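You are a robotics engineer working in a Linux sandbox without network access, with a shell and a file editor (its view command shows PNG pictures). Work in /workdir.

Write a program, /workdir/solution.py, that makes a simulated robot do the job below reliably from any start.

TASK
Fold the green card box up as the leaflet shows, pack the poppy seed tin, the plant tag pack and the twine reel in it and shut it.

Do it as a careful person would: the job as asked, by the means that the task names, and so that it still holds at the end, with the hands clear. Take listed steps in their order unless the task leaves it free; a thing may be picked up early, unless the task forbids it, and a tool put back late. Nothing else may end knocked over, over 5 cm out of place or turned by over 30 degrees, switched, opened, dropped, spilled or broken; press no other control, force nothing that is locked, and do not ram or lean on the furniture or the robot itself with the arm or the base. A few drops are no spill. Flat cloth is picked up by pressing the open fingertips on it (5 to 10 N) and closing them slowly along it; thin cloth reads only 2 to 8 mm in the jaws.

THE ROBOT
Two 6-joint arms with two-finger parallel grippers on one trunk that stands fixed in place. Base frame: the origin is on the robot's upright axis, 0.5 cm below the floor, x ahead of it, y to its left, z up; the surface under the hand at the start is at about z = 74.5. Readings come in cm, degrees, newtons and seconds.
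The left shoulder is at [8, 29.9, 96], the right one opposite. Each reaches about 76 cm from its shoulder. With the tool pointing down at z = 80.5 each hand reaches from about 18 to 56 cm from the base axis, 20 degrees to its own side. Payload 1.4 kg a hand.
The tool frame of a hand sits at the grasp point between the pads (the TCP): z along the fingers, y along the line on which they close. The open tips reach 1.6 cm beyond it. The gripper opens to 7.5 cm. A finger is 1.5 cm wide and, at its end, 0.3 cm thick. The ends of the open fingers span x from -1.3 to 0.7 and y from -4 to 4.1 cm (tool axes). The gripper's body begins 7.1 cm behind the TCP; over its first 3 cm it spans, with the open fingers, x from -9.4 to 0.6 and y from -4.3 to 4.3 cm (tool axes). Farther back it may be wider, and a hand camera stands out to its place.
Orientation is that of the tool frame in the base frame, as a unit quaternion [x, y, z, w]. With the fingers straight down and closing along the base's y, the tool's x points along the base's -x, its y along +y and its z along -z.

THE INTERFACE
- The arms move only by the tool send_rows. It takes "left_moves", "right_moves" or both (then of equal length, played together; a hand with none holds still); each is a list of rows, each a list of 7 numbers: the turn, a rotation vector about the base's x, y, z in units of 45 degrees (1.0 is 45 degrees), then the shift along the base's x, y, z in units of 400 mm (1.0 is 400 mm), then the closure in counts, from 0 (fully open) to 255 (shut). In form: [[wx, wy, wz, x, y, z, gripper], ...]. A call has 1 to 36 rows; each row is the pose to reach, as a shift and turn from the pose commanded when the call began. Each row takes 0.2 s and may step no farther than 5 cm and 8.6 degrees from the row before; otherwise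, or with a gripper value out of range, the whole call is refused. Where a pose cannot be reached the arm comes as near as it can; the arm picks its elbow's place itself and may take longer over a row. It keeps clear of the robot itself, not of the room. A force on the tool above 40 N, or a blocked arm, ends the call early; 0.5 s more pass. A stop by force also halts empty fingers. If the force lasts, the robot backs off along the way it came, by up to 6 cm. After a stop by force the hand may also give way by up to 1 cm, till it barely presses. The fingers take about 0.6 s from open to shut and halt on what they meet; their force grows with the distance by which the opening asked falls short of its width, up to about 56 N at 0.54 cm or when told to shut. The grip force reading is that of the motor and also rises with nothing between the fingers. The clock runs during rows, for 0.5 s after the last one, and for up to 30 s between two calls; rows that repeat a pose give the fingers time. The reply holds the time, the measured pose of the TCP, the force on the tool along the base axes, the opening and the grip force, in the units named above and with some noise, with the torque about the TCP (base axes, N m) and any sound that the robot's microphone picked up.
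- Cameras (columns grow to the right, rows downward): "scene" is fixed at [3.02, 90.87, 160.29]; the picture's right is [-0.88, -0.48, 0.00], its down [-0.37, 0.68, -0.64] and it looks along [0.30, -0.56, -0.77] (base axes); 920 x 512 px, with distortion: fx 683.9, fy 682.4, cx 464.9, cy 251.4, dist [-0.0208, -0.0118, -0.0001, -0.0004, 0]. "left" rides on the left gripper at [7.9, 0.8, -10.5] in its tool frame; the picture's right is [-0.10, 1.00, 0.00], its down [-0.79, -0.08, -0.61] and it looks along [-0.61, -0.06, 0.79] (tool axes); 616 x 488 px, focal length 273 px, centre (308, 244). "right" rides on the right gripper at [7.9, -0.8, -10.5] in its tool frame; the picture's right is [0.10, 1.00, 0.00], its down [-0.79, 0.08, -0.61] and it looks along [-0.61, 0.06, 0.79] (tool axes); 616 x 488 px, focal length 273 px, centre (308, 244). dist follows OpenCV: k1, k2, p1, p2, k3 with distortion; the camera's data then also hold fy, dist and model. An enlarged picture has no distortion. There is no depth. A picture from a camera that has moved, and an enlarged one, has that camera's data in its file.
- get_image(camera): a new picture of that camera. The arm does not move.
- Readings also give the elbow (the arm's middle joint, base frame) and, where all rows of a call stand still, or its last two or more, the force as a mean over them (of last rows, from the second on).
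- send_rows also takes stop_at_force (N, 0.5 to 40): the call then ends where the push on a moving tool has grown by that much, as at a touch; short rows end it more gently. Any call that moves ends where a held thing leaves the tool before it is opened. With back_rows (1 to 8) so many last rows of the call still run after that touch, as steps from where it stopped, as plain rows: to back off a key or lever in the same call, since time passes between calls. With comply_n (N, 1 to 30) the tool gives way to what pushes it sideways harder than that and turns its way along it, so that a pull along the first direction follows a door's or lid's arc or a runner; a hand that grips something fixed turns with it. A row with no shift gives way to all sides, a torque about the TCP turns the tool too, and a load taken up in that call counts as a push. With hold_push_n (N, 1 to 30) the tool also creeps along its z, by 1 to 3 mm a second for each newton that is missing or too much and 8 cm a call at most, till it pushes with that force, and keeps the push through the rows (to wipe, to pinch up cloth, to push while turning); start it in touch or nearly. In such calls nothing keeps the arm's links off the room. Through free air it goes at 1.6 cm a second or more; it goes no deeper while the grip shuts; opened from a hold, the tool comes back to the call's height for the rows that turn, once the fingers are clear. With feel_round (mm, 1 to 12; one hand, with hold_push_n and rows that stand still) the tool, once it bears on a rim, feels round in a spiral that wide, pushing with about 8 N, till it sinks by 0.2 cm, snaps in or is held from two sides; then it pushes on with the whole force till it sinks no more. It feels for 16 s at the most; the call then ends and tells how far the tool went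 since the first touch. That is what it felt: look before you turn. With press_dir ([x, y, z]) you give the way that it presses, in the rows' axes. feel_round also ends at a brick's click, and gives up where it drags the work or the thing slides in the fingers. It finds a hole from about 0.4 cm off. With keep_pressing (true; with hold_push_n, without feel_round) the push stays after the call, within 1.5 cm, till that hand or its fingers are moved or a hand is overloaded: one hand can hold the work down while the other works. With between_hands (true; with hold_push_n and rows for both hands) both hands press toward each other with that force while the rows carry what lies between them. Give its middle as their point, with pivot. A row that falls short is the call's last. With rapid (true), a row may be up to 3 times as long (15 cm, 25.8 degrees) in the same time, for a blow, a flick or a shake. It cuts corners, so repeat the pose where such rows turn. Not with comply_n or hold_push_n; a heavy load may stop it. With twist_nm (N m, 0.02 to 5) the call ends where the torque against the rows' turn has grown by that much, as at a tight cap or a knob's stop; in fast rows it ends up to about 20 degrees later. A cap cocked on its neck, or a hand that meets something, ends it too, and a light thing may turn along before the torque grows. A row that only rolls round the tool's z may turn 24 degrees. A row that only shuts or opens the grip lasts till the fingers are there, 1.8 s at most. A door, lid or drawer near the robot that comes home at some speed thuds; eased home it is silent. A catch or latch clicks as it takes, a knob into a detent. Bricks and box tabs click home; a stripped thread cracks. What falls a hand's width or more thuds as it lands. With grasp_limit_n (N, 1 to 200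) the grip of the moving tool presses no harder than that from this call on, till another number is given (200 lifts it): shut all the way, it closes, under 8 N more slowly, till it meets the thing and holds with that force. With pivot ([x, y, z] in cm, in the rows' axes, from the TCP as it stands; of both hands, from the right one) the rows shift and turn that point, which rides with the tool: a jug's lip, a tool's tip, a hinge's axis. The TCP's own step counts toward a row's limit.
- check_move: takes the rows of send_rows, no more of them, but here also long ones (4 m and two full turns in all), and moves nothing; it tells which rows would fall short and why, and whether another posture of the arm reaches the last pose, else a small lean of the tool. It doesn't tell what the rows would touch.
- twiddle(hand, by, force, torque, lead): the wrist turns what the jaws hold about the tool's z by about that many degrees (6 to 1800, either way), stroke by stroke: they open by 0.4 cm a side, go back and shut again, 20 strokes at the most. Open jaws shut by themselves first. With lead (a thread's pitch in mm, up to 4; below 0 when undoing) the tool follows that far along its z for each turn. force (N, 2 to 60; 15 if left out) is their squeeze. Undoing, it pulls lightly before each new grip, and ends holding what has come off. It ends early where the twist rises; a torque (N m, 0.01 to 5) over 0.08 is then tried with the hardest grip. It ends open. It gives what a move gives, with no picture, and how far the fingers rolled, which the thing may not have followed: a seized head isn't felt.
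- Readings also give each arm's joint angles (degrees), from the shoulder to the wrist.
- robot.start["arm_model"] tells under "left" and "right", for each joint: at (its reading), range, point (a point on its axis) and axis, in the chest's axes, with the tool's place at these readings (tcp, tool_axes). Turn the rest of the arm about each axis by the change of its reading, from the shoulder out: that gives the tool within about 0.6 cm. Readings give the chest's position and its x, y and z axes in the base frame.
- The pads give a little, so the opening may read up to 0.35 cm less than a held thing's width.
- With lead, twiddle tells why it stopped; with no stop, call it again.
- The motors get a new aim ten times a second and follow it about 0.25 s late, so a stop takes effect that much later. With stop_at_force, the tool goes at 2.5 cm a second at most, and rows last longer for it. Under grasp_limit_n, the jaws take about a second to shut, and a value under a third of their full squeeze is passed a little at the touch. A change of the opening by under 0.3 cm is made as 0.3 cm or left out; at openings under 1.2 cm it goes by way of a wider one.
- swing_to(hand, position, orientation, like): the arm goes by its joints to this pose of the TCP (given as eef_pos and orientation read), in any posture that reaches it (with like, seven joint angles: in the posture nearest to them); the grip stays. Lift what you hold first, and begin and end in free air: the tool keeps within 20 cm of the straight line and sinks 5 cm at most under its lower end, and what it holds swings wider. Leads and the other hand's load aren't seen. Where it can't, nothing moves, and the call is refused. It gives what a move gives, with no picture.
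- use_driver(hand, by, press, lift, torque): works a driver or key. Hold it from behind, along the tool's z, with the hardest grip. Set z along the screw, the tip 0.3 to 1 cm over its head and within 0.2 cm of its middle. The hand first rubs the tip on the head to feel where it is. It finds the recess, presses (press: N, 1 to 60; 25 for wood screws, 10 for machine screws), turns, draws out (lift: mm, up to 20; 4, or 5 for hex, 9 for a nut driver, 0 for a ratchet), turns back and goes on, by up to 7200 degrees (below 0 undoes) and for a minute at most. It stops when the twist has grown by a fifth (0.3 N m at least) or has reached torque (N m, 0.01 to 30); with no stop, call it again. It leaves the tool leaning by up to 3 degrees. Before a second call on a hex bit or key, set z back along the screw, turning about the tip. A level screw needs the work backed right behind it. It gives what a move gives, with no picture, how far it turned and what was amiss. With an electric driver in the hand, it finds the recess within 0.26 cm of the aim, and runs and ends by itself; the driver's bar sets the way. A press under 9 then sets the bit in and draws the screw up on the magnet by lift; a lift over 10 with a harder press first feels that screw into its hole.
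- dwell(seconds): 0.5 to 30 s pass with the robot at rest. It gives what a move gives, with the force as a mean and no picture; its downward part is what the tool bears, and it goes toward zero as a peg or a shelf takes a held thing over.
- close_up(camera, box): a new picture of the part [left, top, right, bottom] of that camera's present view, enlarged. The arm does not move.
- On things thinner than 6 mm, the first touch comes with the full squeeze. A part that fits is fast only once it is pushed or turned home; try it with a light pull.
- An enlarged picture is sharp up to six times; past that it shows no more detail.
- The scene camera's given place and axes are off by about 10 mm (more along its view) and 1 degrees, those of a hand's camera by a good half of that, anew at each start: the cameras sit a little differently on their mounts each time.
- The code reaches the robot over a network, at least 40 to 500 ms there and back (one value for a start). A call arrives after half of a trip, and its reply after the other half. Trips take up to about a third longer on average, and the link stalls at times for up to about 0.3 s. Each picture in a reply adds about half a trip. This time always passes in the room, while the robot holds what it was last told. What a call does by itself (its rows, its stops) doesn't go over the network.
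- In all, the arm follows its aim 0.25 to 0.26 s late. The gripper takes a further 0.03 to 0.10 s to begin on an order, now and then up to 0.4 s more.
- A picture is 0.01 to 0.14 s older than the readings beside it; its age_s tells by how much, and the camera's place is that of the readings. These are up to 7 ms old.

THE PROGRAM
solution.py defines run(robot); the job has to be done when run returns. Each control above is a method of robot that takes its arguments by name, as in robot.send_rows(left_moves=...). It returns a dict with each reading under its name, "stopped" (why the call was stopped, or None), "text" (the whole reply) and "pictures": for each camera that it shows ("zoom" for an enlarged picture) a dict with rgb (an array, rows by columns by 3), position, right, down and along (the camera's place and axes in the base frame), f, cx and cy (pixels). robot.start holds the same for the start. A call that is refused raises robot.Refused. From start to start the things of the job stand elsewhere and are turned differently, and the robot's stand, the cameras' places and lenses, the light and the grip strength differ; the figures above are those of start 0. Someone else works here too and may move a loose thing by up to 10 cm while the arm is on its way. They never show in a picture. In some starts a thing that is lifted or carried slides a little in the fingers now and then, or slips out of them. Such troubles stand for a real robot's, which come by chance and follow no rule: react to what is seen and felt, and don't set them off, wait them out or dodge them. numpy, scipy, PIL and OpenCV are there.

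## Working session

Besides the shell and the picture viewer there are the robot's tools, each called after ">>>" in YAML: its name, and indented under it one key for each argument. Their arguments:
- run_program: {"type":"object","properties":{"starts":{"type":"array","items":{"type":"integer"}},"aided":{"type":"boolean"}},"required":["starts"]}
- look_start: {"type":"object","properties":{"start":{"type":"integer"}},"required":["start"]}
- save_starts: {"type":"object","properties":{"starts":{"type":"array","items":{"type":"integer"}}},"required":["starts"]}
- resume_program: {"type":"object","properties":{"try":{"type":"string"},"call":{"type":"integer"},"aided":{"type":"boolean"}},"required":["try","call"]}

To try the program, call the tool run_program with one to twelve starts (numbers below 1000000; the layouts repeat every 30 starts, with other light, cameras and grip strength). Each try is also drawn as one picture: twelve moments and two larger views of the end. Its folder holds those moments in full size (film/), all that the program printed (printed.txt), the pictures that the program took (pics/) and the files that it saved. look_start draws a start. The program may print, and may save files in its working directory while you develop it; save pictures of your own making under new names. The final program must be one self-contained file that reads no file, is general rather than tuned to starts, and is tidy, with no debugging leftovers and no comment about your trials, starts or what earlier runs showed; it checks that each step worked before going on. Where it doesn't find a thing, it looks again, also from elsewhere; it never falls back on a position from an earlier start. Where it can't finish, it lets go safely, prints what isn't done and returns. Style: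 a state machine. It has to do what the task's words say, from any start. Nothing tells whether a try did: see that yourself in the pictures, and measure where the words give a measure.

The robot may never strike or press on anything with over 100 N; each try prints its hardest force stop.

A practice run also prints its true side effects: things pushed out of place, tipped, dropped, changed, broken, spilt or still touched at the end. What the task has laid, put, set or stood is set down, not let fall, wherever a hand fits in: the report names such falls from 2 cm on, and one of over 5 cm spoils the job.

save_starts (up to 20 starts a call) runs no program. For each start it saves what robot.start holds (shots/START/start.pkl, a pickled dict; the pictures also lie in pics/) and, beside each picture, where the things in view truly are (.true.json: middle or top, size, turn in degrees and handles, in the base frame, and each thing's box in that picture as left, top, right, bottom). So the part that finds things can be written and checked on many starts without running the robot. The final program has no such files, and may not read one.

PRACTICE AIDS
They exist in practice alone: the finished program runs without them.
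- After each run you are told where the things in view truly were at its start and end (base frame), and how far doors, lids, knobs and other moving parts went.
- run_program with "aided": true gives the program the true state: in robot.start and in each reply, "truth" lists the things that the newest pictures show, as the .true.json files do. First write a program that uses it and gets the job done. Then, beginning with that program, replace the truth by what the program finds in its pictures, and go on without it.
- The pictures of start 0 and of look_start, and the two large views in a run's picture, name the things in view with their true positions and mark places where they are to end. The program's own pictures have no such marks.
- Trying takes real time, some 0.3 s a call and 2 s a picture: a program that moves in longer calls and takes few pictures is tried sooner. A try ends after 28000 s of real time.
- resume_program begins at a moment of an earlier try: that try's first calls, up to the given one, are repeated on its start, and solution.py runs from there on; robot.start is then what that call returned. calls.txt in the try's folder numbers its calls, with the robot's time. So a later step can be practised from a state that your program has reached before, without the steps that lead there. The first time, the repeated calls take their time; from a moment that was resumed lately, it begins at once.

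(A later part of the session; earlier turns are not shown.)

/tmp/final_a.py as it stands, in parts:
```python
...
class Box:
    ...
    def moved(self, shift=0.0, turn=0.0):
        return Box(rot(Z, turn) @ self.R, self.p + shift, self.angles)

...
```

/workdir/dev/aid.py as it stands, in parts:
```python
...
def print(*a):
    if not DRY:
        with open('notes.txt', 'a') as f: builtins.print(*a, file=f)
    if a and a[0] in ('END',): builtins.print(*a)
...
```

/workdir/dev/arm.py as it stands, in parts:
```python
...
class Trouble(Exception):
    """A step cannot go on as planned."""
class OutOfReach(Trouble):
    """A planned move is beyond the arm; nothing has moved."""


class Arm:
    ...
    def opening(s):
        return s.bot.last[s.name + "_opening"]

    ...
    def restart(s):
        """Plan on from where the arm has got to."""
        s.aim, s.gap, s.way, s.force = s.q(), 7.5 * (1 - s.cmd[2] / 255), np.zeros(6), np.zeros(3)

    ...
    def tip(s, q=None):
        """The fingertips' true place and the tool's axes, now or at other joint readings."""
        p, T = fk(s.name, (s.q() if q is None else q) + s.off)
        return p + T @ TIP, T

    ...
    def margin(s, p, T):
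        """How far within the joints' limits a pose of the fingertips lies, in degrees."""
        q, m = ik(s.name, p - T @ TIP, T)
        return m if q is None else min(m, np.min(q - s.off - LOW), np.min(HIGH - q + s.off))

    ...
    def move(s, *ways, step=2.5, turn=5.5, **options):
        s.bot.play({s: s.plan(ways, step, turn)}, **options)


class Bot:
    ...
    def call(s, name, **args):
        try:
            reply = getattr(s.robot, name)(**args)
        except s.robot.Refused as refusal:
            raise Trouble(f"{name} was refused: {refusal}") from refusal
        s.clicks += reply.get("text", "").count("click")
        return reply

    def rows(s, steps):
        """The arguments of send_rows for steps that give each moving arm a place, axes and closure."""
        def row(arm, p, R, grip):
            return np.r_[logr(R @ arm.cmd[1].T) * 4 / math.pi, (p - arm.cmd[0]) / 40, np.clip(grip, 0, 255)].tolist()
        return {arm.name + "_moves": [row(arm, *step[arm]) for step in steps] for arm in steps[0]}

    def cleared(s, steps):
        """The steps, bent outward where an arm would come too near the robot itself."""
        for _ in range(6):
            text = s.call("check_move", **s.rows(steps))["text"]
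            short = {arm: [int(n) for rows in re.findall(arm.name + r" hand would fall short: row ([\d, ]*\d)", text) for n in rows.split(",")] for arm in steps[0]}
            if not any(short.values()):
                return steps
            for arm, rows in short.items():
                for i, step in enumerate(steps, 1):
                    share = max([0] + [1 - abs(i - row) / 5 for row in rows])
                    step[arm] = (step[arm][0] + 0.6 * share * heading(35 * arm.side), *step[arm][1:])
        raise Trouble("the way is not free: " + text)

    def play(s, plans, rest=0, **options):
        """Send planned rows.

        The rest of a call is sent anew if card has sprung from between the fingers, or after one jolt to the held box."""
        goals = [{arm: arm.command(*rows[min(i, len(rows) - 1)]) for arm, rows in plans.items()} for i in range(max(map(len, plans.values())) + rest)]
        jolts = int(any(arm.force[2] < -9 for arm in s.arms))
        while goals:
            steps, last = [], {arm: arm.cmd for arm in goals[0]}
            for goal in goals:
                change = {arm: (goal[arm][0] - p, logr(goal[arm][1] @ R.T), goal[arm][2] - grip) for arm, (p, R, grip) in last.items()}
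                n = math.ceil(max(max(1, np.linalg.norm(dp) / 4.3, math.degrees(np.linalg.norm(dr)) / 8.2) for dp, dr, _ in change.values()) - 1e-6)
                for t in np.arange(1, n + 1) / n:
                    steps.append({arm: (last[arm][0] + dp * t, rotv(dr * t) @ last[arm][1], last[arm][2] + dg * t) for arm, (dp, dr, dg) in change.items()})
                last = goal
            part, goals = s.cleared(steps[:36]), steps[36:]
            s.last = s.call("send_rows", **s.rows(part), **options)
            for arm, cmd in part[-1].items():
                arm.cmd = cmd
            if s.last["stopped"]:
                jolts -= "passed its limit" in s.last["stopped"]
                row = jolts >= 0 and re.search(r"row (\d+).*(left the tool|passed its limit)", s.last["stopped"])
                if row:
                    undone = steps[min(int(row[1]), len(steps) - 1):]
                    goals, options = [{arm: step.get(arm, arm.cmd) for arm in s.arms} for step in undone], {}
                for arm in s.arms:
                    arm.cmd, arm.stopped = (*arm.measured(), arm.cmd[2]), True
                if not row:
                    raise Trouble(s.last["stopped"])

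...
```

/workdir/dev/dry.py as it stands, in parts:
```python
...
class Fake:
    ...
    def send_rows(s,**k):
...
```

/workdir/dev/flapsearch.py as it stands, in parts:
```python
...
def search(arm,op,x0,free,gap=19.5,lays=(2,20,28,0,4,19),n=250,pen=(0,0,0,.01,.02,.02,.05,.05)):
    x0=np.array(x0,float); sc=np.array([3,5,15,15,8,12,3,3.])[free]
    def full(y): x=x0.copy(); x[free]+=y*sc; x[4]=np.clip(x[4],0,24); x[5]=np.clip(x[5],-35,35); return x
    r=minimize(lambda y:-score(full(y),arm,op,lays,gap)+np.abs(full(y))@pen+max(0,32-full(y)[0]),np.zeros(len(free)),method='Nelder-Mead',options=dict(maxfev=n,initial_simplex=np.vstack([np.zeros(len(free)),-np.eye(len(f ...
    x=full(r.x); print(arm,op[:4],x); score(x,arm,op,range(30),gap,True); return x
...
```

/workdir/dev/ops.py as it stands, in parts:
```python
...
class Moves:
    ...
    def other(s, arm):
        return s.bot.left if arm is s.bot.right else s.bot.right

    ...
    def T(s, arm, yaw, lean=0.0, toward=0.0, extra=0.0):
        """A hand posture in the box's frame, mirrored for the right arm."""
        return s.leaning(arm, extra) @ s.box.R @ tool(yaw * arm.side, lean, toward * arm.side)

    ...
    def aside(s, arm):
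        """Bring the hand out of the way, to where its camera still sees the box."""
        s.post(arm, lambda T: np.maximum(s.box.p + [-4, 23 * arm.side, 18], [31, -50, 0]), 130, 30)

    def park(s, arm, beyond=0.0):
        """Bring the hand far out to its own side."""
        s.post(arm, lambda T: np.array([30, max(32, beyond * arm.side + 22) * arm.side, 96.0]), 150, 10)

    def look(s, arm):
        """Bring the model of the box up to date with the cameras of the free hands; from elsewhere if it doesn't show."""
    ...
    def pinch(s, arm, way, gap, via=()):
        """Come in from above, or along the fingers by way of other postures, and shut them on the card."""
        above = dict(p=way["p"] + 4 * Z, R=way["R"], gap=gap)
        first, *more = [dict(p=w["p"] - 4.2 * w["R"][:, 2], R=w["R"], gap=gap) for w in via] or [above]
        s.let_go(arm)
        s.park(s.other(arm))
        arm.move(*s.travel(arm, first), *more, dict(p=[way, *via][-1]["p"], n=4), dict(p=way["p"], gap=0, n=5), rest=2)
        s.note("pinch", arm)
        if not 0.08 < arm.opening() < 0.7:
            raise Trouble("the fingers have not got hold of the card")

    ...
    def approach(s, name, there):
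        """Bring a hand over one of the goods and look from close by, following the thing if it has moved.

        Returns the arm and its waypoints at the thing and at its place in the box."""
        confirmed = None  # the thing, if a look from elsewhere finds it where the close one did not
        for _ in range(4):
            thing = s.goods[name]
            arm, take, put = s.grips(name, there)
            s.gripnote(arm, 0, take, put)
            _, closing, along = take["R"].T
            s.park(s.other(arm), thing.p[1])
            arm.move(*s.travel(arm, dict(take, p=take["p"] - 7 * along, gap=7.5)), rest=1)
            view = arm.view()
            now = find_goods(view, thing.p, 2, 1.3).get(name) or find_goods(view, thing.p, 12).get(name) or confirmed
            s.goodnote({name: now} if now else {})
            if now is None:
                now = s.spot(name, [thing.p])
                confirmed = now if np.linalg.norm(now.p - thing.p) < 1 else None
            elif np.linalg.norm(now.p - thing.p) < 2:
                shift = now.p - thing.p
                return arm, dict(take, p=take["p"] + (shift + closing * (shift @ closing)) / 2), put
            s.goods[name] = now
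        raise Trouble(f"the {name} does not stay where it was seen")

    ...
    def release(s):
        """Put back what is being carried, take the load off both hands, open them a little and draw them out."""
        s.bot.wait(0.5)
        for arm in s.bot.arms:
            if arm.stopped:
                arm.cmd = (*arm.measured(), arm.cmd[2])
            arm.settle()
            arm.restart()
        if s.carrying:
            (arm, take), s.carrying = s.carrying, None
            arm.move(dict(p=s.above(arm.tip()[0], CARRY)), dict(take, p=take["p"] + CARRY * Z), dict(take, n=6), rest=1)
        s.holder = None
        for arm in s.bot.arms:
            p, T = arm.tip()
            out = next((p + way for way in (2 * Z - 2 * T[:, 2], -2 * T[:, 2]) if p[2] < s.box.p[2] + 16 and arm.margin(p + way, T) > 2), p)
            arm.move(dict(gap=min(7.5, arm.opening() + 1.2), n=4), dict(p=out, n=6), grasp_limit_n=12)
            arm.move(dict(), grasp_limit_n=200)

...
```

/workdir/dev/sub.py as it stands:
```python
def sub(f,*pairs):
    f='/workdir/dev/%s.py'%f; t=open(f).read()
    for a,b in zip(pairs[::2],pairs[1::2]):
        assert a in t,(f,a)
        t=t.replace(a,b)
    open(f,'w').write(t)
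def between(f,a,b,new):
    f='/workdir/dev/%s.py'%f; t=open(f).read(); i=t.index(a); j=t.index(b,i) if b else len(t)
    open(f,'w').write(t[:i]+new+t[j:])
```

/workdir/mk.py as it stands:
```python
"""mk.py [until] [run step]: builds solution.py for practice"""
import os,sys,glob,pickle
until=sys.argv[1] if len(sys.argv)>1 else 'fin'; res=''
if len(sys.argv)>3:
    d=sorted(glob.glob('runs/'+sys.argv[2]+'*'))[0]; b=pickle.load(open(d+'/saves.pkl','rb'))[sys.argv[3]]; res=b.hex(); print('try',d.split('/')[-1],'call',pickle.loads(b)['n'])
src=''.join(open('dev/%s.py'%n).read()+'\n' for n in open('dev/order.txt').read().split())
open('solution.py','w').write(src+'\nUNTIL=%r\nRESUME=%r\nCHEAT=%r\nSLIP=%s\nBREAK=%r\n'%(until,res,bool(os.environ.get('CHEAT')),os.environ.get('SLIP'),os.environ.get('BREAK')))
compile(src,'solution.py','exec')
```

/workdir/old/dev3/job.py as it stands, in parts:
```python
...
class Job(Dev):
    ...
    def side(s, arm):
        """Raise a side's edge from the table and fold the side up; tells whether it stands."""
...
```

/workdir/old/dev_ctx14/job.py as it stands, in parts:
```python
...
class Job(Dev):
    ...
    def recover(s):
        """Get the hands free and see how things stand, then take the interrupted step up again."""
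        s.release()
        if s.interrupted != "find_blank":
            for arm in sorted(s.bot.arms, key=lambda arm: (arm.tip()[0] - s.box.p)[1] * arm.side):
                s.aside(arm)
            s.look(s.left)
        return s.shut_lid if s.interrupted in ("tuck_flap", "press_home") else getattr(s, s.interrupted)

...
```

>>> resume_program:
  try: "112_start132"
  call: 527
  aided: true

```text
start 132: the program ran to its end; ended at 681 s after 3 calls; force stops 0; side effects: none; picture: runs/113_start132/film.png
truly, at the start (base frame, cm): green card box middle [47.4, 20.6, 73.6], turned -107.0 degrees; poppy seed tin middle [33.6, -9.4, 74.9], turned -90.0 degrees; green card box inside top [47.5, 20.5, 73.8], turned -107.0 degrees; plant tag pack middle [42.4, -9.4, 74.8], turned -86.0 degrees; twine reel middle [51.1, -9.3, 74.9], turned -90.0 degrees; goods tray middle [42.4, -9.4, 74.1], turned -90.0 degrees; green card box right front ear middle [35.0, 11.8, 73.6], turned to -0.0 degrees (shut 90.0, open 0.0); green card box inner wall middle [33.6, 24.8, 73.6], turned to 0.0 degrees (shut 90.0, open 0.0); green card box wall top middle [36.2, 24.0, 73.6], turned to -0.0 degrees (shut 90.0, open 0.0); green card box right side middle [43.9, 9.1, 73.6], turned to 0.0 degrees (shut 90.0, open 0.0); green card box front wall middle [38.7, 23.2, 73.6], turned to -0.0 degrees (shut 90.0, open 0.0); green card box right back ear middle [52.4, 6.5, 73.6], turned to 0.0 degrees (shut 90.0, open 0.0); green card box left front ear middle [42.0, 34.7, 73.6], turned to -0.0 degrees (shut 90.0, open 0.0); green card box left side middle [50.9, 32.1, 73.6], turned to 0.0 degrees (shut 90.0, open 0.0); green card box right lid wing middle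 [61.2, 4.9, 73.6], turned to 0.0 degrees (shut 90.0, open 0.0); green card box back wall middle [56.0, 17.9, 73.6], turned to -0.0 degrees (shut 90.0, open 0.0)
truly, at the end (base frame, cm): green card box middle [33.7, 15.6, 73.6], turned -134.0 degrees; poppy seed tin middle [33.6, -9.4, 74.9], turned -90.0 degrees; green card box inside top [33.8, 15.5, 73.8], turned -134.0 degrees; plant tag pack middle [42.4, -9.4, 74.8], turned -86.0 degrees; twine reel middle [51.1, -9.3, 74.9], turned -90.0 degrees; green card box right lid wing middle [37.6, -3.4, 79.8], turned to 0.4 degrees (shut 90.0, open 0.0); goods tray middle [42.4, -9.4, 74.1], turned -90.0 degrees; green card box right back ear middle [33.4, 6.1, 76.0], turned to 87.7 degrees (shut 90.0, open 0.0); green card box lid middle [45.0, 4.7, 79.6], turned to -1.1 degrees (shut 90.0, open 0.0); green card box lid flap middle [49.9, 0.0, 84.0], turned to 0.3 degrees (shut 90.0, open 0.0); green card box right side middle [27.0, 8.6, 76.0], turned to 89.4 degrees (shut 90.0, open 0.0); green card box back wall middle [39.9, 9.6, 74.9], turned to 34.0 degrees (shut 90.0, open 0.0); moisture meter middle [24.6, -62.2, 90.5], turned 90.0 degrees; green card box left lid wing middle [50.8, 11.8, 81.2], turned to 94.7 degrees (shut 90.0, open 0.0); green card box left back ear middle [43.0, 16.3, 75.9], turned to 90.5 degrees (shut 90.0, open 0.0); green card box wall top middle [29.1, 20.0, 78.3], turned to 92.2 degrees (shut 90.0, open 0.0)
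truly, parts that move: green card box right front ear turns from 90 (shut) to 0 (open) degrees: -0 at the start, -8.2 to 113.2 on the way, 89.6 at the end; green card box inner wall turns from 90 (shut) to 0 (open) degrees: 0 at the start, 0 to 109.8 on the way, 87 at the end; green card box wall top turns from 90 (shut) to 0 (open) degrees: -0 at the start, -0 to 98.3 on the way, 92.2 at the end; green card box right side turns from 90 (shut) to 0 (open) degrees: 0 at the start, 0 to 138.4 on the way, 89.4 at the end; green card box front wall turns from 90 (shut) to 0 (open) degrees: -0 at the start, -0 to 90.6 on the way, 89.4 at the end; green card box right back ear turns from 90 (shut) to 0 (open) degrees: 0 at the start, -8.2 to 153.8 on the way, 87.7 at the end; green card box left front ear turns from 90 (shut) to 0 (open) degrees: -0 at the start, -12.2 to 132.6 on the way, 89.6 at the end; green card box left side turns from 90 (shut) to 0 (open) degrees: 0 at the start, 0 to 140.3 on the way, 91.2 at the end
{'left_eef_pos': [32.42, -7.96, 83.08], 'left_orientation': [0.206, 0.798, 0.289, 0.487], 'left_ft_force': [0.7, 3.5, 0.7], 'left_moment': [0.0, 0.04, -0.02], 'left_opening': 6.9, 'left_gripper_force': 0.1, 'left_joint angles': [73.4, 57.0, 0.0, 72.8, 49.1, 159.0, 43.7], 'left_elbow': [12.9, 6.9, 110.4], 'left hand out of reach, approached as far as the arm can': "row 24 (row 24: the arm would meet the robot's body; short by 0.6 cm and 4.0 degrees)", "left joints allow a turn about the tool's z of": [40.0, 0.0]}
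ight_opening: 7.5
right_gripper_force: 0.1
right_joint angles: [-6.0, -6.7, 0.0, 109.7, 70.0, 81.9, -34.4]
right_elbow: [4.9, -29.89, 122.21]
left joints allow a turn about the tool's z of: [40.0, 0.0]
chest position: [0.02, 0.0, 95.99]
chest axes: [[1.0, 0.0, 0.0], [0.0, 1.0, 0.0], [0.0, 0.0, 1.0]]
6.9 0.1
```

```bash
cd /workdir; cp old/final_ctx15a.py solution.py; ls runs/113*/pics | tail -4; for d in runs/109* runs/097*; do awk '/== right_wing 1/{f=1} /== lid_flap 1/{f=0} f && /pinch/{l=$0} END{print l}' $d/notes.txt | cut -c1-130; done
```

```text
578_left.json
578_left.png
579_scene.json
579_scene.png
521 pinch l [ 17.  -11.1   8. ] e [-0.  -0.2 -0.1] F [-1 -5 -1] g 0.22 wing- 28 lid 2 box (33.5, 16.9, -43.0, 4)
501 pinch l [ 17.1 -11.1   7.8] e [-0.1 -0.2 -0.1] F [ 0 -5 -2] g 0.2 back 32 wing- 28 lid 1 box (32.7, 16.1, -42.0, 4)
725 pinch l [ 17.2 -11.    7.6] e [-0.2 -0.1 -0.1] F [-2 -2  0] g 0.2 back 31 lid 2 wing- 30 bear- 83 box (32.4, 20.2, -41.0, 4)
519 pinch l [ 17.3 -10.9   7.7] e [-0.1 -0.   0.1] F [ 0 -5 -2] g 0.19 back 31 wing- 28 lid 1 box (31.9, 16.3, -41.0, 4)
521 pinch l [ 17.1 -11.    7.8] e [-0.1 -0.1 -0.2] F [ 0 -6 -3] g 0.22 wing- 28 lid 2 box (32.0, 19.9, -42.0, 4)
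547 pinch l [ 16.9 -11.    8.2] e [-0.1 -0.  -0. ] F [ 0 -4 -1] g 0.2 wing- 29 lid 2 box (32.6, 19.3, -42.0, 4)
525 pinch l [ 17.2 -11.    7.6] e [-0.1 -0.1 -0.1] F [ 0 -5  0] g 0.21 back 32 wing- 29 lid 2 box (33.1, 16.1, -41.0, 4)
532 pinch l [ 16.9 -11.    8. ] e [-0.1 -0.  -0.2] F [ 0 -2 -1] g 0.21 back 34 wing- 29 lid 1 box (32.8, 18.2, -44.0, 4)
519 pinch l [ 17.1 -11.1   7.6] e [-0.2 -0.1 -0.2] F [-1 -6 -1] g 0.18 back 32 wing- 28 wing+ 93 lid 1 box (32.8, 15.9, -42.0, 4)
509 pinch l [ 17.1 -11.1   7.9] e [ 0.  -0.1 -0.2] F [-2 -3 -1] g 0.2 wing- 29 lid 2 box (31.6, 20.5, -41.0, 5)
509 pinch l [ 17.1 -10.9   7.8] e [-0.1  0.  -0.1] F [-1 -6 -1] g 0.21 back 33 wing- 29 lid 2 box (33.5, 16.5, -41.0, 4)
509 pinch l [ 16.8 -11.    8.1] e [-0.2 -0.  -0. ] F [ 0 -6 -1] g 0.21 wing- 28 lid 1 box (33.4, 15.6, -44.0, 4)
537 pinch l [ 16.9 -11.    7.8] e [-0.3 -0.  -0.2] F [-1 -6 -1] g 0.2 back 33 wing- 28 lid 1 box (33.5, 16.4, -43.0, 5)
529 pinch l [ 17.  -10.8   7.7] e [-0.1  0.1 -0.3] F [ 0 -6 -1] g 0.22 back 32 wing- 28 lid 1 box (33.3, 17.2, -43.0, 4)
573 pinch l [ 16.8 -10.9   8.2] e [-0.1  0.  -0.1] F [-1 -5 -1] g 0.19 wing- 29 lid 2 box (32.6, 19.4, -41.0, 4)
503 pinch l [ 17.1 -11.1   7.9] e [-0.  -0.1 -0.1] F [ 0 -6 -2] g 0.22 back 32 wing- 28 lid 1 box (33.8, 15.8, -43.0, 4)

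519 pinch l [ 17.1 -11.    7.6] e [-0.2 -0.1 -0.2] F [ 0 -6 -1] g 0.22 back 32 wing- 28 lid 2 box (33.2, 16.4, -42.0, 5)
596 pinch l [ 16.9 -10.9   7.9] e [-0.2  0.  -0.2] F [ 0 -5 -1] g 0.5 back 33 wing- 20 lid 1 box (34.0, 15.7, -44.0, 2)
535 pinch l [ 16.9 -10.9   8. ] e [-0.1  0.  -0.2] F [-1 -5 -2] g 0.22 back 33 wing- 28 lid 1 box (33.8, 15.2, -44.0, 3)
```

```bash
cd /workdir; grep -H "out of reach" runs/09*/notes.txt runs/10*/notes.txt runs/11*/notes.txt | cut -c1-260 | head; echo; for d in runs/096* runs/097* runs/109*; do awk -v d=$(basename $d) '/^== /{s=$2} /^CHECK/{m=$0; sub(/.*the arm would/,"",m); sub(/;.*/,"",m); print s, $3, m}' $d/notes.txt; done | cut -c1-80 | sort | uniq -c | sort -rn | head -20; awk '{if($4=="check_move") c++; else {if(c>=5) print NR-c, c; c=0}}' runs/112_start125/calls.txt
```

```text
runs/093_start35/notes.txt:TEXT 32 ["right hand out of reach, approached as far as the arm can: row 13 (row 13: the arm would meet the robot's body; short by 0.3 cm and 0.0 degrees)"]
runs/097_start47/notes.txt:TEXT 785 ["right hand out of reach, approached as far as the arm can: row 6 (row 6: the arm would meet the robot's body; short by 0.3 cm and 1.0 degrees)"]
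runs/102_start112/notes.txt:TEXT 626 ['right hand out of reach, approached as far as the arm can: row 5 (row 5: the arm would meet the other arm; short by 0.8 cm and 0.0 degrees)']

     11 pack_tags right  meet the other arm
      7 pack_tin left  meet the robot's body
      5 pack_tin right  meet the robot's body
      4 tuck_flap right  meet the other arm
      3 right_wing left  meet the robot's body
      2 shut_lid right  meet the robot's body
736 5
746 6
757 6
768 6
775 6
782 6
849 6
```

```bash
cd /workdir; for d in runs/096* runs/097* runs/102* runs/109*; do grep -H -B2 -A1 -E '^CHECK.*other arm|out of reach' $d/notes.txt | sed -E 's/runs.//; s/.notes.txt//' | grep -v -E 'GOODS' | cut -c1-175; done | head -50; sed -n '722,795p' runs/112_start125/calls.txt | awk '{printf "%s:%s:%s  ", $1,$2,substr($4,1,2)} END {print ""}'
```

```text
096_start38-614 grip r [ 14.8 -19.9   0.5] e [ 0.  -0.1 -0. ] F [-6 -4  1] g 3.1
096_start38-620 put r [-2.3 -1.8  0.7] e [-0.1 -0.2  0.4] F [1 1 5] g 3.1
096_start38:CHECK 623 right hand would fall short: row 5 (row 5: the arm would meet the other arm; short by 1.8 cm and 0.0 degrees; no clear posture rea
096_start38:CHECK 626 right hand would fall short: row 1, 2 (row 1: the arm would meet the other arm; short by 2.3 cm and 0.0 degrees; another posture o
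096_start38-633 LOOK 25 0.76 [35.  17.7] 0 err [-0.1 -0.2] -0.2 
097_start46-632 grip r [  6.2 -18.9   0.6] e [ 0.2 -0.1 -0.2] F [-1 -2  3] g 3.52
097_start46-638 put r [-2.4 -0.1  0.8] e [-0.1 -0.1  0.5] F [-1 -2  4] g 3.52
097_start46:CHECK 641 right hand would fall short: row 5 (row 5: the arm would meet the other arm; short by 1.2 cm and 0.0 degrees; no clear posture rea
097_start46:CHECK 644 right hand would fall short: row 1, 2, 3, 4 (row 1: the arm would meet the other arm; short by 2.7 cm and 1.0 degrees; another pos
097_start46-651 LOOK 25 0.79 [34.8 12.4] 0 err [ 0.  -0.3] -0.2 
097_start47-778 LOOK 29 0.81 [36.  16.3] 0 err [ 0. -0.] -0.0 back 16/16 lid 42/44
097_start47-CHECK 783 right hand would fall short: row 6, 7 (row 6: the arm would meet the robot's body; short by 1.7 cm and 3.0 degrees; no clear postu
097_start47:TEXT 785 ["right hand out of reach, approached as far as the arm can: row 6 (row 6: the arm would meet the robot's body; short by 0.3 cm and 1.0 degrees)"]
097_start47-785 hold r [-6.6 -8.3  4.8] e [-0.4 -0.2 -0.3] F [-2 -2 18] g 0.0 back 16 lid 44 box (36.3, 15.9, -1.0, 0)
097_start50-598 grip r [ -0.3 -19.6   0.6] e [ 0.  -0.1 -0. ] F [1 0 2] g 3.53
097_start50-604 put r [-2.4  0.3  0.7] e [-0.1  0.2  0.4] F [-3 -6  5] g 3.53
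097_start50:CHECK 609 right hand would fall short: row 2, 3 (row 2: the arm would meet the other arm; short by 3.0 cm and 2.0 degrees; another posture o
097_start50-615 LOOK 23 0.84 [35.1 11.3] 0 err [ 0.  -0.1] -0.3 inner 90/85
097_start52-614 grip r [ -0.9 -26.4   0.7] e [-0.   0.  -0.2] F [-1  0  2] g 3.43
097_start52-620 put r [-2.4 -0.   0.7] e [0.  0.  0.4] F [0 1 5] g 3.43
097_start52:CHECK 625 right hand would fall short: row 1 (row 1: the arm would meet the other arm; short by 0.8 cm and 0.0 degrees; another posture of t
097_start52-631 LOOK 24 0.82 [34.8  9.8] 0 err [ 0.  -0.1] -0.3 
--
097_start52-735 off r [ -8.  -14.3  11.3] e [0.8 0.3 0.6] F [ 1  2 -1] g 0.0 back 88 lid 64 tuck 79
097_start52-738 LOOK 27 0.78 [37.8 12.1] 0 err [-0.   0.4] -0.2 
097_start52:CHECK 739 right hand would fall short: row 10, 11, 12, 13, 14, 15, 16, 17 (row 10: the arm would meet the other arm; short by 0.6 cm and 7.0
097_start52-FAIL tuck_flap 744 Trouble('the way is not free: right hand would fall short: row 9, 10, 11, 12, 13, 14, 15, 16, 17 (row 9: the arm would meet the other arm; short
--
097_start52-803 off r [ -8.4 -14.   11. ] e [0.5 0.5 0.3] F [ 1  2 -1] g 0.0 back 90 lid 64 tuck 79
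097_start52-806 LOOK 29 0.82 [37.4 12.4] 0 err [0.1 0.5] -0.4 
097_start52:CHECK 807 right hand would fall short: row 10, 11, 12, 13, 14, 15, 16, 17 (row 10: the arm would meet the other arm; short by 0.8 cm and 9.0
097_start52-FAIL tuck_flap 812 Trouble('the way is not free: right hand would fall short: row 8, 9, 10, 11, 12, 13, 14, 15, 16, 17 (row 8: the arm would meet the other arm; sh
--
097_start52-871 off r [ -8.2 -14.3  10.9] e [0.7 0.3 0.3] F [ 2  2 -1] g 0.0 back 88 lid 64 tuck 79
097_start52-874 LOOK 31 0.80 [37.1 12.4] 0 err [0.  0.4] -0.4 
097_start52:CHECK 875 right hand would fall short: row 10, 11, 12, 13, 14, 15, 16, 17 (row 10: the arm would meet the other arm; short by 0.6 cm and 8.0
097_start52-FAIL tuck_flap 880 Trouble('the way is not free: right hand would fall short: row 9, 10, 11, 12, 13, 14, 15, 16, 17 (row 9: the arm would meet the other arm; short
--
097_start52-939 off r [ -8.5 -14.5  11.1] e [0.4 0.  0.4] F [ 2  1 -1] g 0.0 back 88 lid 65 tuck 79 box (37.8, 12.7, 1.0, 0)
097_start52-942 LOOK 33 0.75 [37.1 12.6] 0 err [0.1 0.4] -0.3 
097_start52:CHECK 943 right hand would fall short: row 10, 11, 12, 13, 14, 15, 16, 17 (row 10: the arm would meet the other arm; short by 0.6 cm and 7.0
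097_start52-FAIL tuck_flap 948 Trouble('the way is not free: right hand would fall short: row 9, 10, 11, 12, 13, 14, 15, 16, 17 (row 9: the arm would meet the other arm; short
102_start112-616 grip r [ -1.6 -26.7   0.5] e [ 0.1 -0.1 -0.1] F [ 1 -1  1] g 3.4
102_start112-622 put r [-2.4 -0.2  0.5] e [-0.1 -0.3  0.2] F [ 0 -2  3] g 3.4
102_start112:TEXT 626 ['right hand out of reach, approached as far as the arm can: row 5 (row 5: the arm would meet the other arm; short by 0.8 cm and 0.0 degrees)']
102_start112:CHECK 627 right hand would fall short: row 1, 2, 3 (row 1: the arm would meet the other arm; short by 2.6 cm and 1.0 degrees; another postur
102_start112-634 LOOK 24 0.84 [34.9  9.8] 0 err [ 0.  -0.1] -0.2 
109_start185-830 rise r [ 14.  -19.7   1. ] e [-0.1 -0.2 -0.4] F [ 0  0 -2] g 6.28
109_start185-832 grip r [ 14.3 -19.5   1.6] e [ 0.1 -0.   0.2] F [ 0  0 -1] g 3.12
109_start185:CHECK 835 right hand would fall short: row 11, 12, 13, 14 (row 11: the arm would meet the other arm; short by 0.5 cm and 0.0 degrees; anothe
722:978.1:se  723:978.2:ch  724:980.8:se  725:980.9:ge  726:981.1:ch  727:982.6:se  728:982.7:ch  729:984.9:se  730:985.0:ch  731:986.2:se  732:986.3:ch  733:990.3:se  734:990.5:ch  735:993.7:se  736:993.8:ch  737:993.9:ch  738:994.0:ch  739:994.1:ch  740:994.2:ch  741:998.0:se  742:998.1:ch  743:1000.1:se  744:1000.3:ch  745:1001.9:se  746:1002.0:ch  747:1002.1:ch  748:1002.2:ch  749:1002.3:ch  750:1002.4:ch  751:1002.5:ch  752:1003.6:dw  753:1003.8:ch  754:1006.4:se  755:1006.5:ch  756:1007.3:se  757:1007.4:ch  758:1007.5:ch  759:1007.6:ch  760:1007.8:ch  761:1007.9:ch  762:1008.0:ch  763:1009.1:dw  764:1009.2:ch  765:1011.8:se  766:1011.9:ch  767:1012.7:se  768:1012.9:ch  769:1013.0:ch  770:1013.1:ch  771:1013.2:ch  772:1013.3:ch  773:1013.4:ch  774:1016.2:se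  775:1016.3:ch  776:1016.5:ch  777:1016.6:ch  778:1016.7:ch  779:1016.8:ch  780:1016.9:ch  781:1017.7:se  782:1017.8:ch  783:1017.9:ch  784:1018.0:ch  785:1018.2:ch  786:1018.3:ch  787:1018.4:ch  788:1019.5:dw  789:1019.6:ch  790:1022.2:se  791:1022.3:ch  792:1023.1:se  793:1023.2:ch  794:1023.4:ch  795:1026.0:se  
```

```bash
cd /workdir; cat > solution.py <<'E'
import re
def run(robot):
    def show(tag, r):
        print(tag, r['time_s'], r['left_eef_pos'], r['left_orientation'], r['right_eef_pos'], r['stopped'], [v for k, v in r.items() if 'reach' in k]); return r
    r = show('zero', robot.send_rows(left_moves=[[0,0,0,0,0,0,20]]*3))
    r = show('up', robot.send_rows(left_moves=[[0,0,0,.05*i,0.02*i,.06*i,20] for i in (1,2,3,3,3)]))
    r = show('in', robot.send_rows(left_moves=[[0,0,0,-.11*i,0,0,20] for i in range(1,9)], right_moves=[[0,0,0,0,0,.025*i,20] for i in range(1,9)]))
    k = int(re.search(r'row (\d+)', [v for k, v in r.items() if 'reach' in k][0])[1])
    r = show('back', robot.send_rows(left_moves=[[0,0,0,.11*min(i,k),0,0,20] for i in range(1,k+3)]))
E
```

```text
(no output)
```

>>> resume_program:
  try: "112_start132"
  call: 527
  aided: true

```text
start 132: the program ran to its end; ended at 685 s after 4 calls; force stops 0; side effects: none; picture: runs/114_start132/film.png
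truly, at the start (base frame, cm): green card box middle [47.4, 20.6, 73.6], turned -107.0 degrees; poppy seed tin middle [33.6, -9.4, 74.9], turned -90.0 degrees; green card box inside top [47.5, 20.5, 73.8], turned -107.0 degrees; plant tag pack middle [42.4, -9.4, 74.8], turned -86.0 degrees; twine reel middle [51.1, -9.3, 74.9], turned -90.0 degrees; goods tray middle [42.4, -9.4, 74.1], turned -90.0 degrees; green card box right front ear middle [35.0, 11.8, 73.6], turned to -0.0 degrees (shut 90.0, open 0.0); green card box inner wall middle [33.6, 24.8, 73.6], turned to 0.0 degrees (shut 90.0, open 0.0); green card box wall top middle [36.2, 24.0, 73.6], turned to -0.0 degrees (shut 90.0, open 0.0); green card box right side middle [43.9, 9.1, 73.6], turned to 0.0 degrees (shut 90.0, open 0.0); green card box front wall middle [38.7, 23.2, 73.6], turned to -0.0 degrees (shut 90.0, open 0.0); green card box right back ear middle [52.4, 6.5, 73.6], turned to 0.0 degrees (shut 90.0, open 0.0); green card box left front ear middle [42.0, 34.7, 73.6], turned to -0.0 degrees (shut 90.0, open 0.0); green card box left side middle [50.9, 32.1, 73.6], turned to 0.0 degrees (shut 90.0, open 0.0); green card box right lid wing middle [61.2, 4.9, 73.6], turned to 0.0 degrees (shut 90.0, open 0.0); green card box back wall middle [56.0, 17.9, 73.6], turned to -0.0 degrees (shut 90.0, open 0.0)
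truly, at the end (base frame, cm): green card box middle [33.7, 15.6, 73.6], turned -133.0 degrees; poppy seed tin middle [33.6, -9.4, 74.9], turned -90.0 degrees; green card box inside top [33.8, 15.5, 73.8], turned -133.0 degrees; plant tag pack middle [42.4, -9.4, 74.8], turned -86.0 degrees; twine reel middle [51.1, -9.3, 74.9], turned -90.0 degrees; green card box right lid wing middle [37.8, -3.3, 79.8], turned to 0.4 degrees (shut 90.0, open 0.0); green card box lid flap middle [50.1, 0.2, 84.0], turned to 0.3 degrees (shut 90.0, open 0.0); green card box lid middle [45.1, 4.8, 79.6], turned to -1.1 degrees (shut 90.0, open 0.0); goods tray middle [42.4, -9.4, 74.1], turned -90.0 degrees; green card box right back ear middle [33.6, 6.1, 76.0], turned to 87.7 degrees (shut 90.0, open 0.0); green card box back wall middle [40.0, 9.7, 74.9], turned to 34.0 degrees (shut 90.0, open 0.0); green card box left lid wing middle [50.8, 11.9, 81.2], turned to 94.7 degrees (shut 90.0, open 0.0); green card box right side middle [27.1, 8.5, 76.0], turned to 89.4 degrees (shut 90.0, open 0.0); green card box left back ear middle [43.1, 16.3, 75.9], turned to 90.5 degrees (shut 90.0, open 0.0); moisture meter middle [24.6, -62.2, 90.5], turned 90.0 degrees; green card box wall top middle [29.1, 19.9, 78.3], turned to 92.2 degrees (shut 90.0, open 0.0)
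truly, parts that move: green card box right front ear turns from 90 (shut) to 0 (open) degrees: -0 at the start, -0 to -0 on the way, -0 at the end; green card box inner wall turns from 90 (shut) to 0 (open) degrees: 0 at the start, 0 to 87 on the way, 87 at the end; green card box wall top turns from 90 (shut) to 0 (open) degrees: -0 at the start, -0 to 92.2 on the way, 92.2 at the end; green card box right side turns from 90 (shut) to 0 (open) degrees: 0 at the start, 0 to 89.4 on the way, 89.4 at the end; green card box front wall turns from 90 (shut) to 0 (open) degrees: -0 at the start, -0 to 89.4 on the way, 89.4 at the end; green card box right back ear turns from 90 (shut) to 0 (open) degrees: 0 at the start, 0 to 87.7 on the way, 87.7 at the end; green card box left front ear turns from 90 (shut) to 0 (open) degrees: -0 at the start, -0 to -0 on the way, -0 at the end; green card box left side turns from 90 (shut) to 0 (open) degrees: 0 at the start, 0 to 0 on the way, 0 at the end
zero 680.3 [32.42, -7.86, 83.12] [0.205, 0.797, 0.29, 0.488] [29.37, -32.6, 98.08] None []
up 682.0 [38.66, -5.66, 89.96] [0.204, 0.789, 0.303, 0.494] [29.37, -32.6, 98.08] None []
in 683.4 [22.22, -6.04, 90.47] [0.218, 0.789, 0.285, 0.498] [29.51, -32.55, 102.31] None ['row 4 (row 4: joint 4 at its end (1 is at the shoulder); short by 1.3 cm and 1.0 degrees)']
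back 685.2 [39.72, -4.74, 90.22] [0.206, 0.791, 0.303, 0.49] [29.32, -32.52, 102.31] None []
```

```bash
cd /workdir; cp old/final_ctx15a.py solution.py
```

```text
(no output)
```

```bash
cd /workdir; cat > /tmp/e.py <<'E'
from sub import *
sub('arm', '''        raise Trouble("the way is not free: " + text)
''', '''        for arm in steps[0]:
            arm.restart()
        raise OutOfReach("the way is not free: " + text)
''',
'"""A planned move is beyond the arm; nothing has moved."""', '"""A planned move is beyond the arm and has not been sent."""',
'''        The rest of a call is sent anew if card has sprung from between the fingers, or after one jolt to the held box."""''',
'''        The rest of a call is sent anew if a row has fallen short, if card has sprung from between the fingers,
        or after one jolt to the held box."""''',
'''            part, goals = s.cleared(steps[:36]), steps[36:]
            s.last = s.call("send_rows", **s.rows(part), **options)
            for arm, cmd in part[-1].items():
                arm.cmd = cmd
''','''            part = s.cleared(steps[:36])
            s.last = s.call("send_rows", **s.rows(part), **options)
            short = dict(re.findall(r"(left|right) hand out of reach\\D*row (\\d+)", s.last["text"]))
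            played = min([len(part), *map(int, short.values())])
            goals = steps[played:]
            for arm, cmd in part[played - 1].items():
                arm.cmd, arm.stopped = cmd, arm.stopped or arm.name in short
''')
sub('ops', 'w["p"] - 4.2 * w["R"][:, 2]', 'w["p"] - 2.4 * w["R"][:, 2]',
'''            s.park(s.other(arm), thing.p[1])''', '''            s.park(s.other(arm), thing.p[1] if arm is s.left else s.box.p[1] + 8)''',
'''"""Bring the hand far out to its own side."""''', '''"""Bring the hand far out to its own side, well beyond the given y."""''',
'''            out = next((p + way for way in (2 * Z - 2 * T[:, 2], -2 * T[:, 2]) if p[2] < s.box.p[2] + 16 and arm.margin(p + way, T) > 2), p)
            arm.move(dict(gap=min(7.5, arm.opening() + 1.2), n=4), dict(p=out, n=6), grasp_limit_n=12)
''','''            arm.move(dict(gap=min(7.5, arm.opening() + 1.2), n=4), grasp_limit_n=12)
            for way in (2 * Z - 2 * T[:, 2], -2 * T[:, 2], 2 * Z):
                if p[2] < s.box.p[2] + 16 and arm.margin(p + way, T) > 2:
                    with contextlib.suppress(OutOfReach):
                        arm.move(dict(p=p + way, n=6))
                        break
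''')
sub('job', '''            for arm in sorted(s.bot.arms, key=lambda arm: (arm.tip()[0] - s.box.p)[1] * arm.side):
                s.aside(arm)
            s.look(s.left)''', '''            inner, outer = sorted(s.bot.arms, key=lambda arm: (arm.tip()[0] - s.box.p)[1] * arm.side)
            with contextlib.suppress(OutOfReach):
                s.aside(inner)
            s.aside(outer)
            s.aside(inner)
            s.look(s.left)''')
E
cd dev; PYTHONPATH=. python3 /tmp/e.py; cd ..; grep -n "\.stopped" dev/arm.py dev/ops.py dev/job.py | cut -c1-170; sed -i 's/if BREAK and BREAK.rstrip(.!.) == tag and .broke. not in SEEN:/SEEN["#" + tag] = SEEN.get("#" + tag, 0) + 1\n        if BREAK == tag + str(SEEN["#" + tag]): raise Trouble("staged")\n        &/' dev/aid.py; BREAK=pinch2 python3 mk.py fin 109_start202 right_wing
```

```text
dev/arm.py:42:        s.cmd, s.stopped = (*s.measured(), 255 * max(0, 1 - s.opening() / 7.5)), False
dev/arm.py:59:        if s.stopped:
dev/arm.py:64:                s.stopped = bool(s.bot.last["stopped"])
dev/arm.py:203:                arm.cmd, arm.stopped = cmd, arm.stopped or arm.name in short
dev/arm.py:211:                    arm.cmd, arm.stopped = (*arm.measured(), arm.cmd[2]), True
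dev/ops.py:570:            if arm.stopped:
try 109_start202 call 507
```

>>> resume_program:
  try: "109_start202"
  call: 507
  aided: true

```text
start 202: the program ran to its end; ended at 1028 s after 300 calls; force stops 0; side effects: none; picture: runs/115_start202/film.png
truly, at the start (base frame, cm): green card box middle [42.4, 11.8, 74.7], turned -115.0 degrees; poppy seed tin middle [26.2, -16.3, 76.0], turned -92.0 degrees; green card box inside top [42.5, 11.7, 74.9], turned -115.0 degrees; plant tag pack middle [35.3, -16.5, 75.9], turned -88.0 degrees; twine reel middle [44.4, -16.8, 76.0], turned -92.0 degrees; goods tray middle [35.3, -16.5, 75.2], turned -92.0 degrees; green card box right front ear middle [28.9, 4.9, 74.7], turned to -0.0 degrees (shut 90.0, open 0.0); green card box front wall middle [34.2, 15.7, 74.7], turned to -0.0 degrees (shut 90.0, open 0.0); green card box wall top middle [31.8, 16.8, 74.7], turned to -0.0 degrees (shut 90.0, open 0.0); green card box right side middle [37.2, 0.9, 74.7], turned to 0.0 degrees (shut 90.0, open 0.0); green card box inner wall middle [29.4, 17.9, 74.7], turned to 0.0 degrees (shut 90.0, open 0.0); green card box right back ear middle [45.4, -2.9, 74.7], turned to 0.0 degrees (shut 90.0, open 0.0); green card box back wall middle [50.5, 8.0, 74.7], turned to -0.0 degrees (shut 90.0, open 0.0); green card box left front ear middle [39.2, 26.6, 74.7], turned to -0.0 degrees (shut 90.0, open 0.0); green card box left side middle [47.5, 22.7, 74.7], turned to 0.0 degrees (shut 90.0, open 0.0); green card box right lid wing middle [53.8, -5.7, 74.7], turned to 0.0 degrees (shut 90.0, open 0.0)
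truly, at the end (base frame, cm): green card box inside top [39.2, 12.2, 74.9], turned -87.0 degrees; green card box left side middle [38.6, 21.8, 77.1], turned to 91.1 degrees (shut 90.0, open 0.0); green card box left lid wing middle [39.1, 21.3, 77.4], turned to 92.4 degrees (shut 90.0, open 0.0); green card box wall top middle [32.6, 11.9, 79.5], turned to 85.3 degrees (shut 90.0, open 0.0); goods tray middle [35.4, -16.5, 75.2], turned -92.0 degrees; green card box lid middle [39.7, 12.2, 79.1], turned to 95.4 degrees (shut 90.0, open 0.0); green card box inner wall middle [33.0, 11.9, 77.2], turned to 93.8 degrees (shut 90.0, open 0.0); green card box front wall middle [32.3, 11.9, 77.1], turned to 89.4 degrees (shut 90.0, open 0.0); green card box lid flap middle [33.5, 11.9, 76.9], turned to 84.3 degrees (shut 90.0, open 0.0); green card box back wall middle [45.7, 12.5, 77.1], turned to 87.5 degrees (shut 90.0, open 0.0); green card box right side middle [39.4, 2.5, 77.1], turned to 89.8 degrees (shut 90.0, open 0.0); seed box leaflet middle [68.2, 45.0, 87.9], turned -93.0 degrees; seedling tray middle [42.7, -73.8, 93.9], turned 88.0 degrees
truly, parts that move: green card box right front ear turns from 90 (shut) to 0 (open) degrees: -0 at the start, -11.7 to 116.7 on the way, 89.6 at the end; green card box front wall turns from 90 (shut) to 0 (open) degrees: -0 at the start, -0 to 90.6 on the way, 89.4 at the end; green card box wall top turns from 90 (shut) to 0 (open) degrees: -0 at the start, -0 to 98.2 on the way, 85.3 at the end; green card box right side turns from 90 (shut) to 0 (open) degrees: 0 at the start, 0 to 140.1 on the way, 89.8 at the end; green card box inner wall turns from 90 (shut) to 0 (open) degrees: 0 at the start, 0 to 110.3 on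 the way, 93.8 at the end; green card box right back ear turns from 90 (shut) to 0 (open) degrees: 0 at the start, -11.6 to 164.7 on the way, 89.5 at the end; green card box back wall turns from 90 (shut) to 0 (open) degrees: -0 at the start, -0.7 to 90.7 on the way, 87.5 at the end; green card box left front ear turns from 90 (shut) to 0 (open) degrees: -0 at the start, -9.1 to 119.6 on the way, 89.6 at the end
END {'right_wing': 3, 'recover': 1} finish
```

```bash
cd /workdir; grep -v -E 'GOODS|rise' runs/115*/notes.txt | cut -c1-165 | head -64
```

```text
== right_wing 1 507 t 617.3
511 pinch l [-0.  -9.8  2.3] e [-0.  -0.2 -0.2] F [ 0 -1  1] g 0.21 fear- 90 front 89 top 85 side- 91 inner 94 bear- 94 back 33 fear+ 90 side+ 91 bear+ 90 wing+ 94 l
521 LOOK 0 0.83 [32.4 16. ] -42 err [0.2 0.1] 0.2 wing- 2/0
525 pinch l [ 17.2 -11.    7.5] e [-0.2 -0.1 -0.2] F [ 0 -6 -3] g 0.21 back 32 wing- 29 lid 1 box (33.1, 16.1, -40.0, 5)
FAIL right_wing 525 Trouble('staged')
== recover 1 525 t 648.5
544 LOOK 1 0.83 [33.1 25.2] -33 err [0.4 0.1] 0.2 wing- 14/12
== right_wing 2 544 t 666.3
548 pinch l [ 0.  -9.7  2.4] e [ 0.  -0.1 -0.2] F [0 0 1] g 0.21 back 36 wing- 12 wing+ 93 lid 0 box (33.4, 25.7, -31.0, 1)
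558 LOOK 2 0.82 [32.6 16.3] -41 err [0.2 0.1] -0.0 wing- 14/12
562 pinch l [ 16.8 -11.1   8. ] e [-0.1 -0.1 -0.3] F [ 0 -3 -2] g 0.21 back 32 wing- 29 lid 2 box (33.1, 16.3, -39.0, 2)
564 over l [17.8 -7.   7.5] e [ 0.8  0.4 -0.6] F [-4  0  2] g 0.21 wing- 152 lid 3 box (35.6, 16.8, -44.0, 3)
575 LOOK 3 0.81 [32.4 16.6] -41 err [0.3 0.1] 0.2 wing- 92/91
== right_wing 3 575 t 736.2
== lid_flap 1 575 t 736.2
579 pinch r [22.5 -4.5 10.3] e [0.3 0.  0. ] F [6 1 0] g 0.21 back 31 wing- 91 tuck 32 box (33.2, 17.3, -40.0, 6)
581 over r [21.2 -1.7  6.8] e [-0.  -0.1 -0.7] F [1 0 1] g 0.21 back 32 tuck 133 box (33.5, 16.8, -31.0, 17)
592 LOOK 4 0.88 [32.3 17. ] -33 err [0.1 0.1] 0.2 tuck 78/77
== lid_flap 2 592 t 778.9
== pack_tin 1 592 t 778.9
596 pinch l [ 0.1 -9.8  2.4] e [ 0.1 -0.1 -0.2] F [0 0 1] g 0.21 lid -1 tuck 77 box (32.9, 17.4, -31.0, 2)
606 LOOK 5 0.83 [35.   9.8] 0 err [-0.  0.] 0.2 
GRIP right 20 6.3 yaw -104 5.8 yaw -146 [2.9 4.6 0.6] merit 0.00
621 land r [-10.9 -25.9   0.6] e [-0.4 -0.5  0.4] F [-5 -3 19] g 6.24 box (35.9, 10.2, 2.0, 0)
625 grip r [-10.  -25.5   1.1] e [ 0.4 -0.1  0.3] F [ 1 -1  0] g 4.49
631 put r [2.7 4.3 0.9] e [-0.  -0.3  0.6] F [1 0 7] g 4.49
641 LOOK 6 0.82 [35.1  9.6] 0 err [ 0.  -0.1] 0.0 
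== pack_tin 2 641 t 842.6
== pack_tags 1 644 t 845.0
GRIP right 0 6.3 yaw -90 4.8 yaw -90 [-2.3 -2.1  0.6] merit 0.00
659 land r [ -1.3 -26.5   0.4] e [-0.1 -0.1  0.4] F [-1  0  7] g 6.26
665 grip r [ -1.  -26.3   1.1] e [0.3 0.1 0.2] F [0 0 0] g 3.42
671 put r [-2.3 -2.1  0.9] e [0.1 0.  0.6] F [-2 -4  4] g 3.42
681 LOOK 7 0.84 [35.1  9.7] 0 err [ 0.1 -0. ] 0.0 
== pack_tags 2 681 t 884.7
== pack_reel 1 684 t 886.6
GRIP right 10 7.2 yaw -151 5.7 yaw 158 [ 3.5 -4.3  0.6] merit 0.00
699 land r [  8.4 -26.8   0.4] e [ 0.1 -0.1  0.4] F [-1  0  4] g 7.2
707 grip r [  8.5 -26.8   1.3] e [ 0.3 -0.1  0.1] F [ 1  1 -1] g 4.28
713 put r [ 3.4 -4.5  1.1] e [ 0.  -0.3  0.8] F [-1 -1  8] g 4.28
723 LOOK 8 0.81 [35.1  9.7] 0 err [ 0.1 -0.1] 0.1 
== pack_reel 2 723 t 929.9
== check_goods 1 726 t 932.3
== shut_lid 1 726 t 932.3
730 pinch l [ 0.  -9.9  2.5] e [ 0.  -0.2 -0. ] F [-1  0  2] g 0.21 side- 90 box (35.8, 10.0, 2.0, 0)
740 LOOK 9 0.81 [37.9 11.5] 0 err [0.  0.1] 0.4 back 33/32 lid -2/-1
746 hold r [-6.9 -8.2  5. ] e [-0.5 -0.1 -0.1] F [-2 -5 19] g 0.0 box (38.8, 12.1, 1.0, 0)
748 hook l [19.   0.2  6.5] e [ 0.  -0.3  0.2] F [-6  3  0] g 7.5 front 90
764 up 57 3.8 l [-4.3  0.6  9.3] e [0.5 0.1 0.3] F [ 3 -2  2] g 7.5 back 91 lid 59 box (38.6, 12.2, 2.0, 0)
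RATHER [[6438, 2617], [15920, 4335]]
== tuck_flap 1 766 t 979.9
780 bend l [-2.1  0.5  8.3] e [ 0.2 -0.   0.2] F [ 0 -1  0] g 3.49 back 84 lid 69 tuck 124
786 down l [-2.6  0.5  6. ] e [0.2 0.  0.3] F [-3  0  8] g 3.51 front 89 wing- 90 wing+ 92 lid 79 tuck 127
788 off r [ -8.6 -14.3  11. ] e [0.4 0.1 0.3] F [ 1  2 -2] g 0.0 back 86 lid 80 tuck 126 box (38.8, 12.3, 2.0, 0)
790 level l [-3.8  0.4  5.5] e [ 0.1 -0.1 -0.8] F [-3  2  1] g 4.49 back 87 lid 92 tuck 88 box (38.7, 12.1, 2.0, 0)
792 open 89 3.9 l [-5.5  0.3  5.2] e [ 0.1 -0.2 -0.6] F [ 4 -1  1] g 7.5 lid 94 tuck 86 box (39.0, 12.2, 3.0, 0)
== press_home 1 792 t 1000.5
795 home l [-5.4  0.2  4.7] e [ 1.  -0.3 -0.1] F [ 0  1 17] g 7.49 lid 96 tuck 84
797 out l [-5.8  0.5  7.8] e [ 0.1 -0.   0. ] F [ 0 -1 -1] g 7.5 lid 95
803 LOOK 10 0.88 [38.2 11.7] 1 err [0.1 0.1] 0.4 back 89/87 lid 92/95
== shut_lid 2 803 t 1021.8
== finish 1 803 t 1021.8
END {'right_wing': 3, 'recover': 1} finish
```

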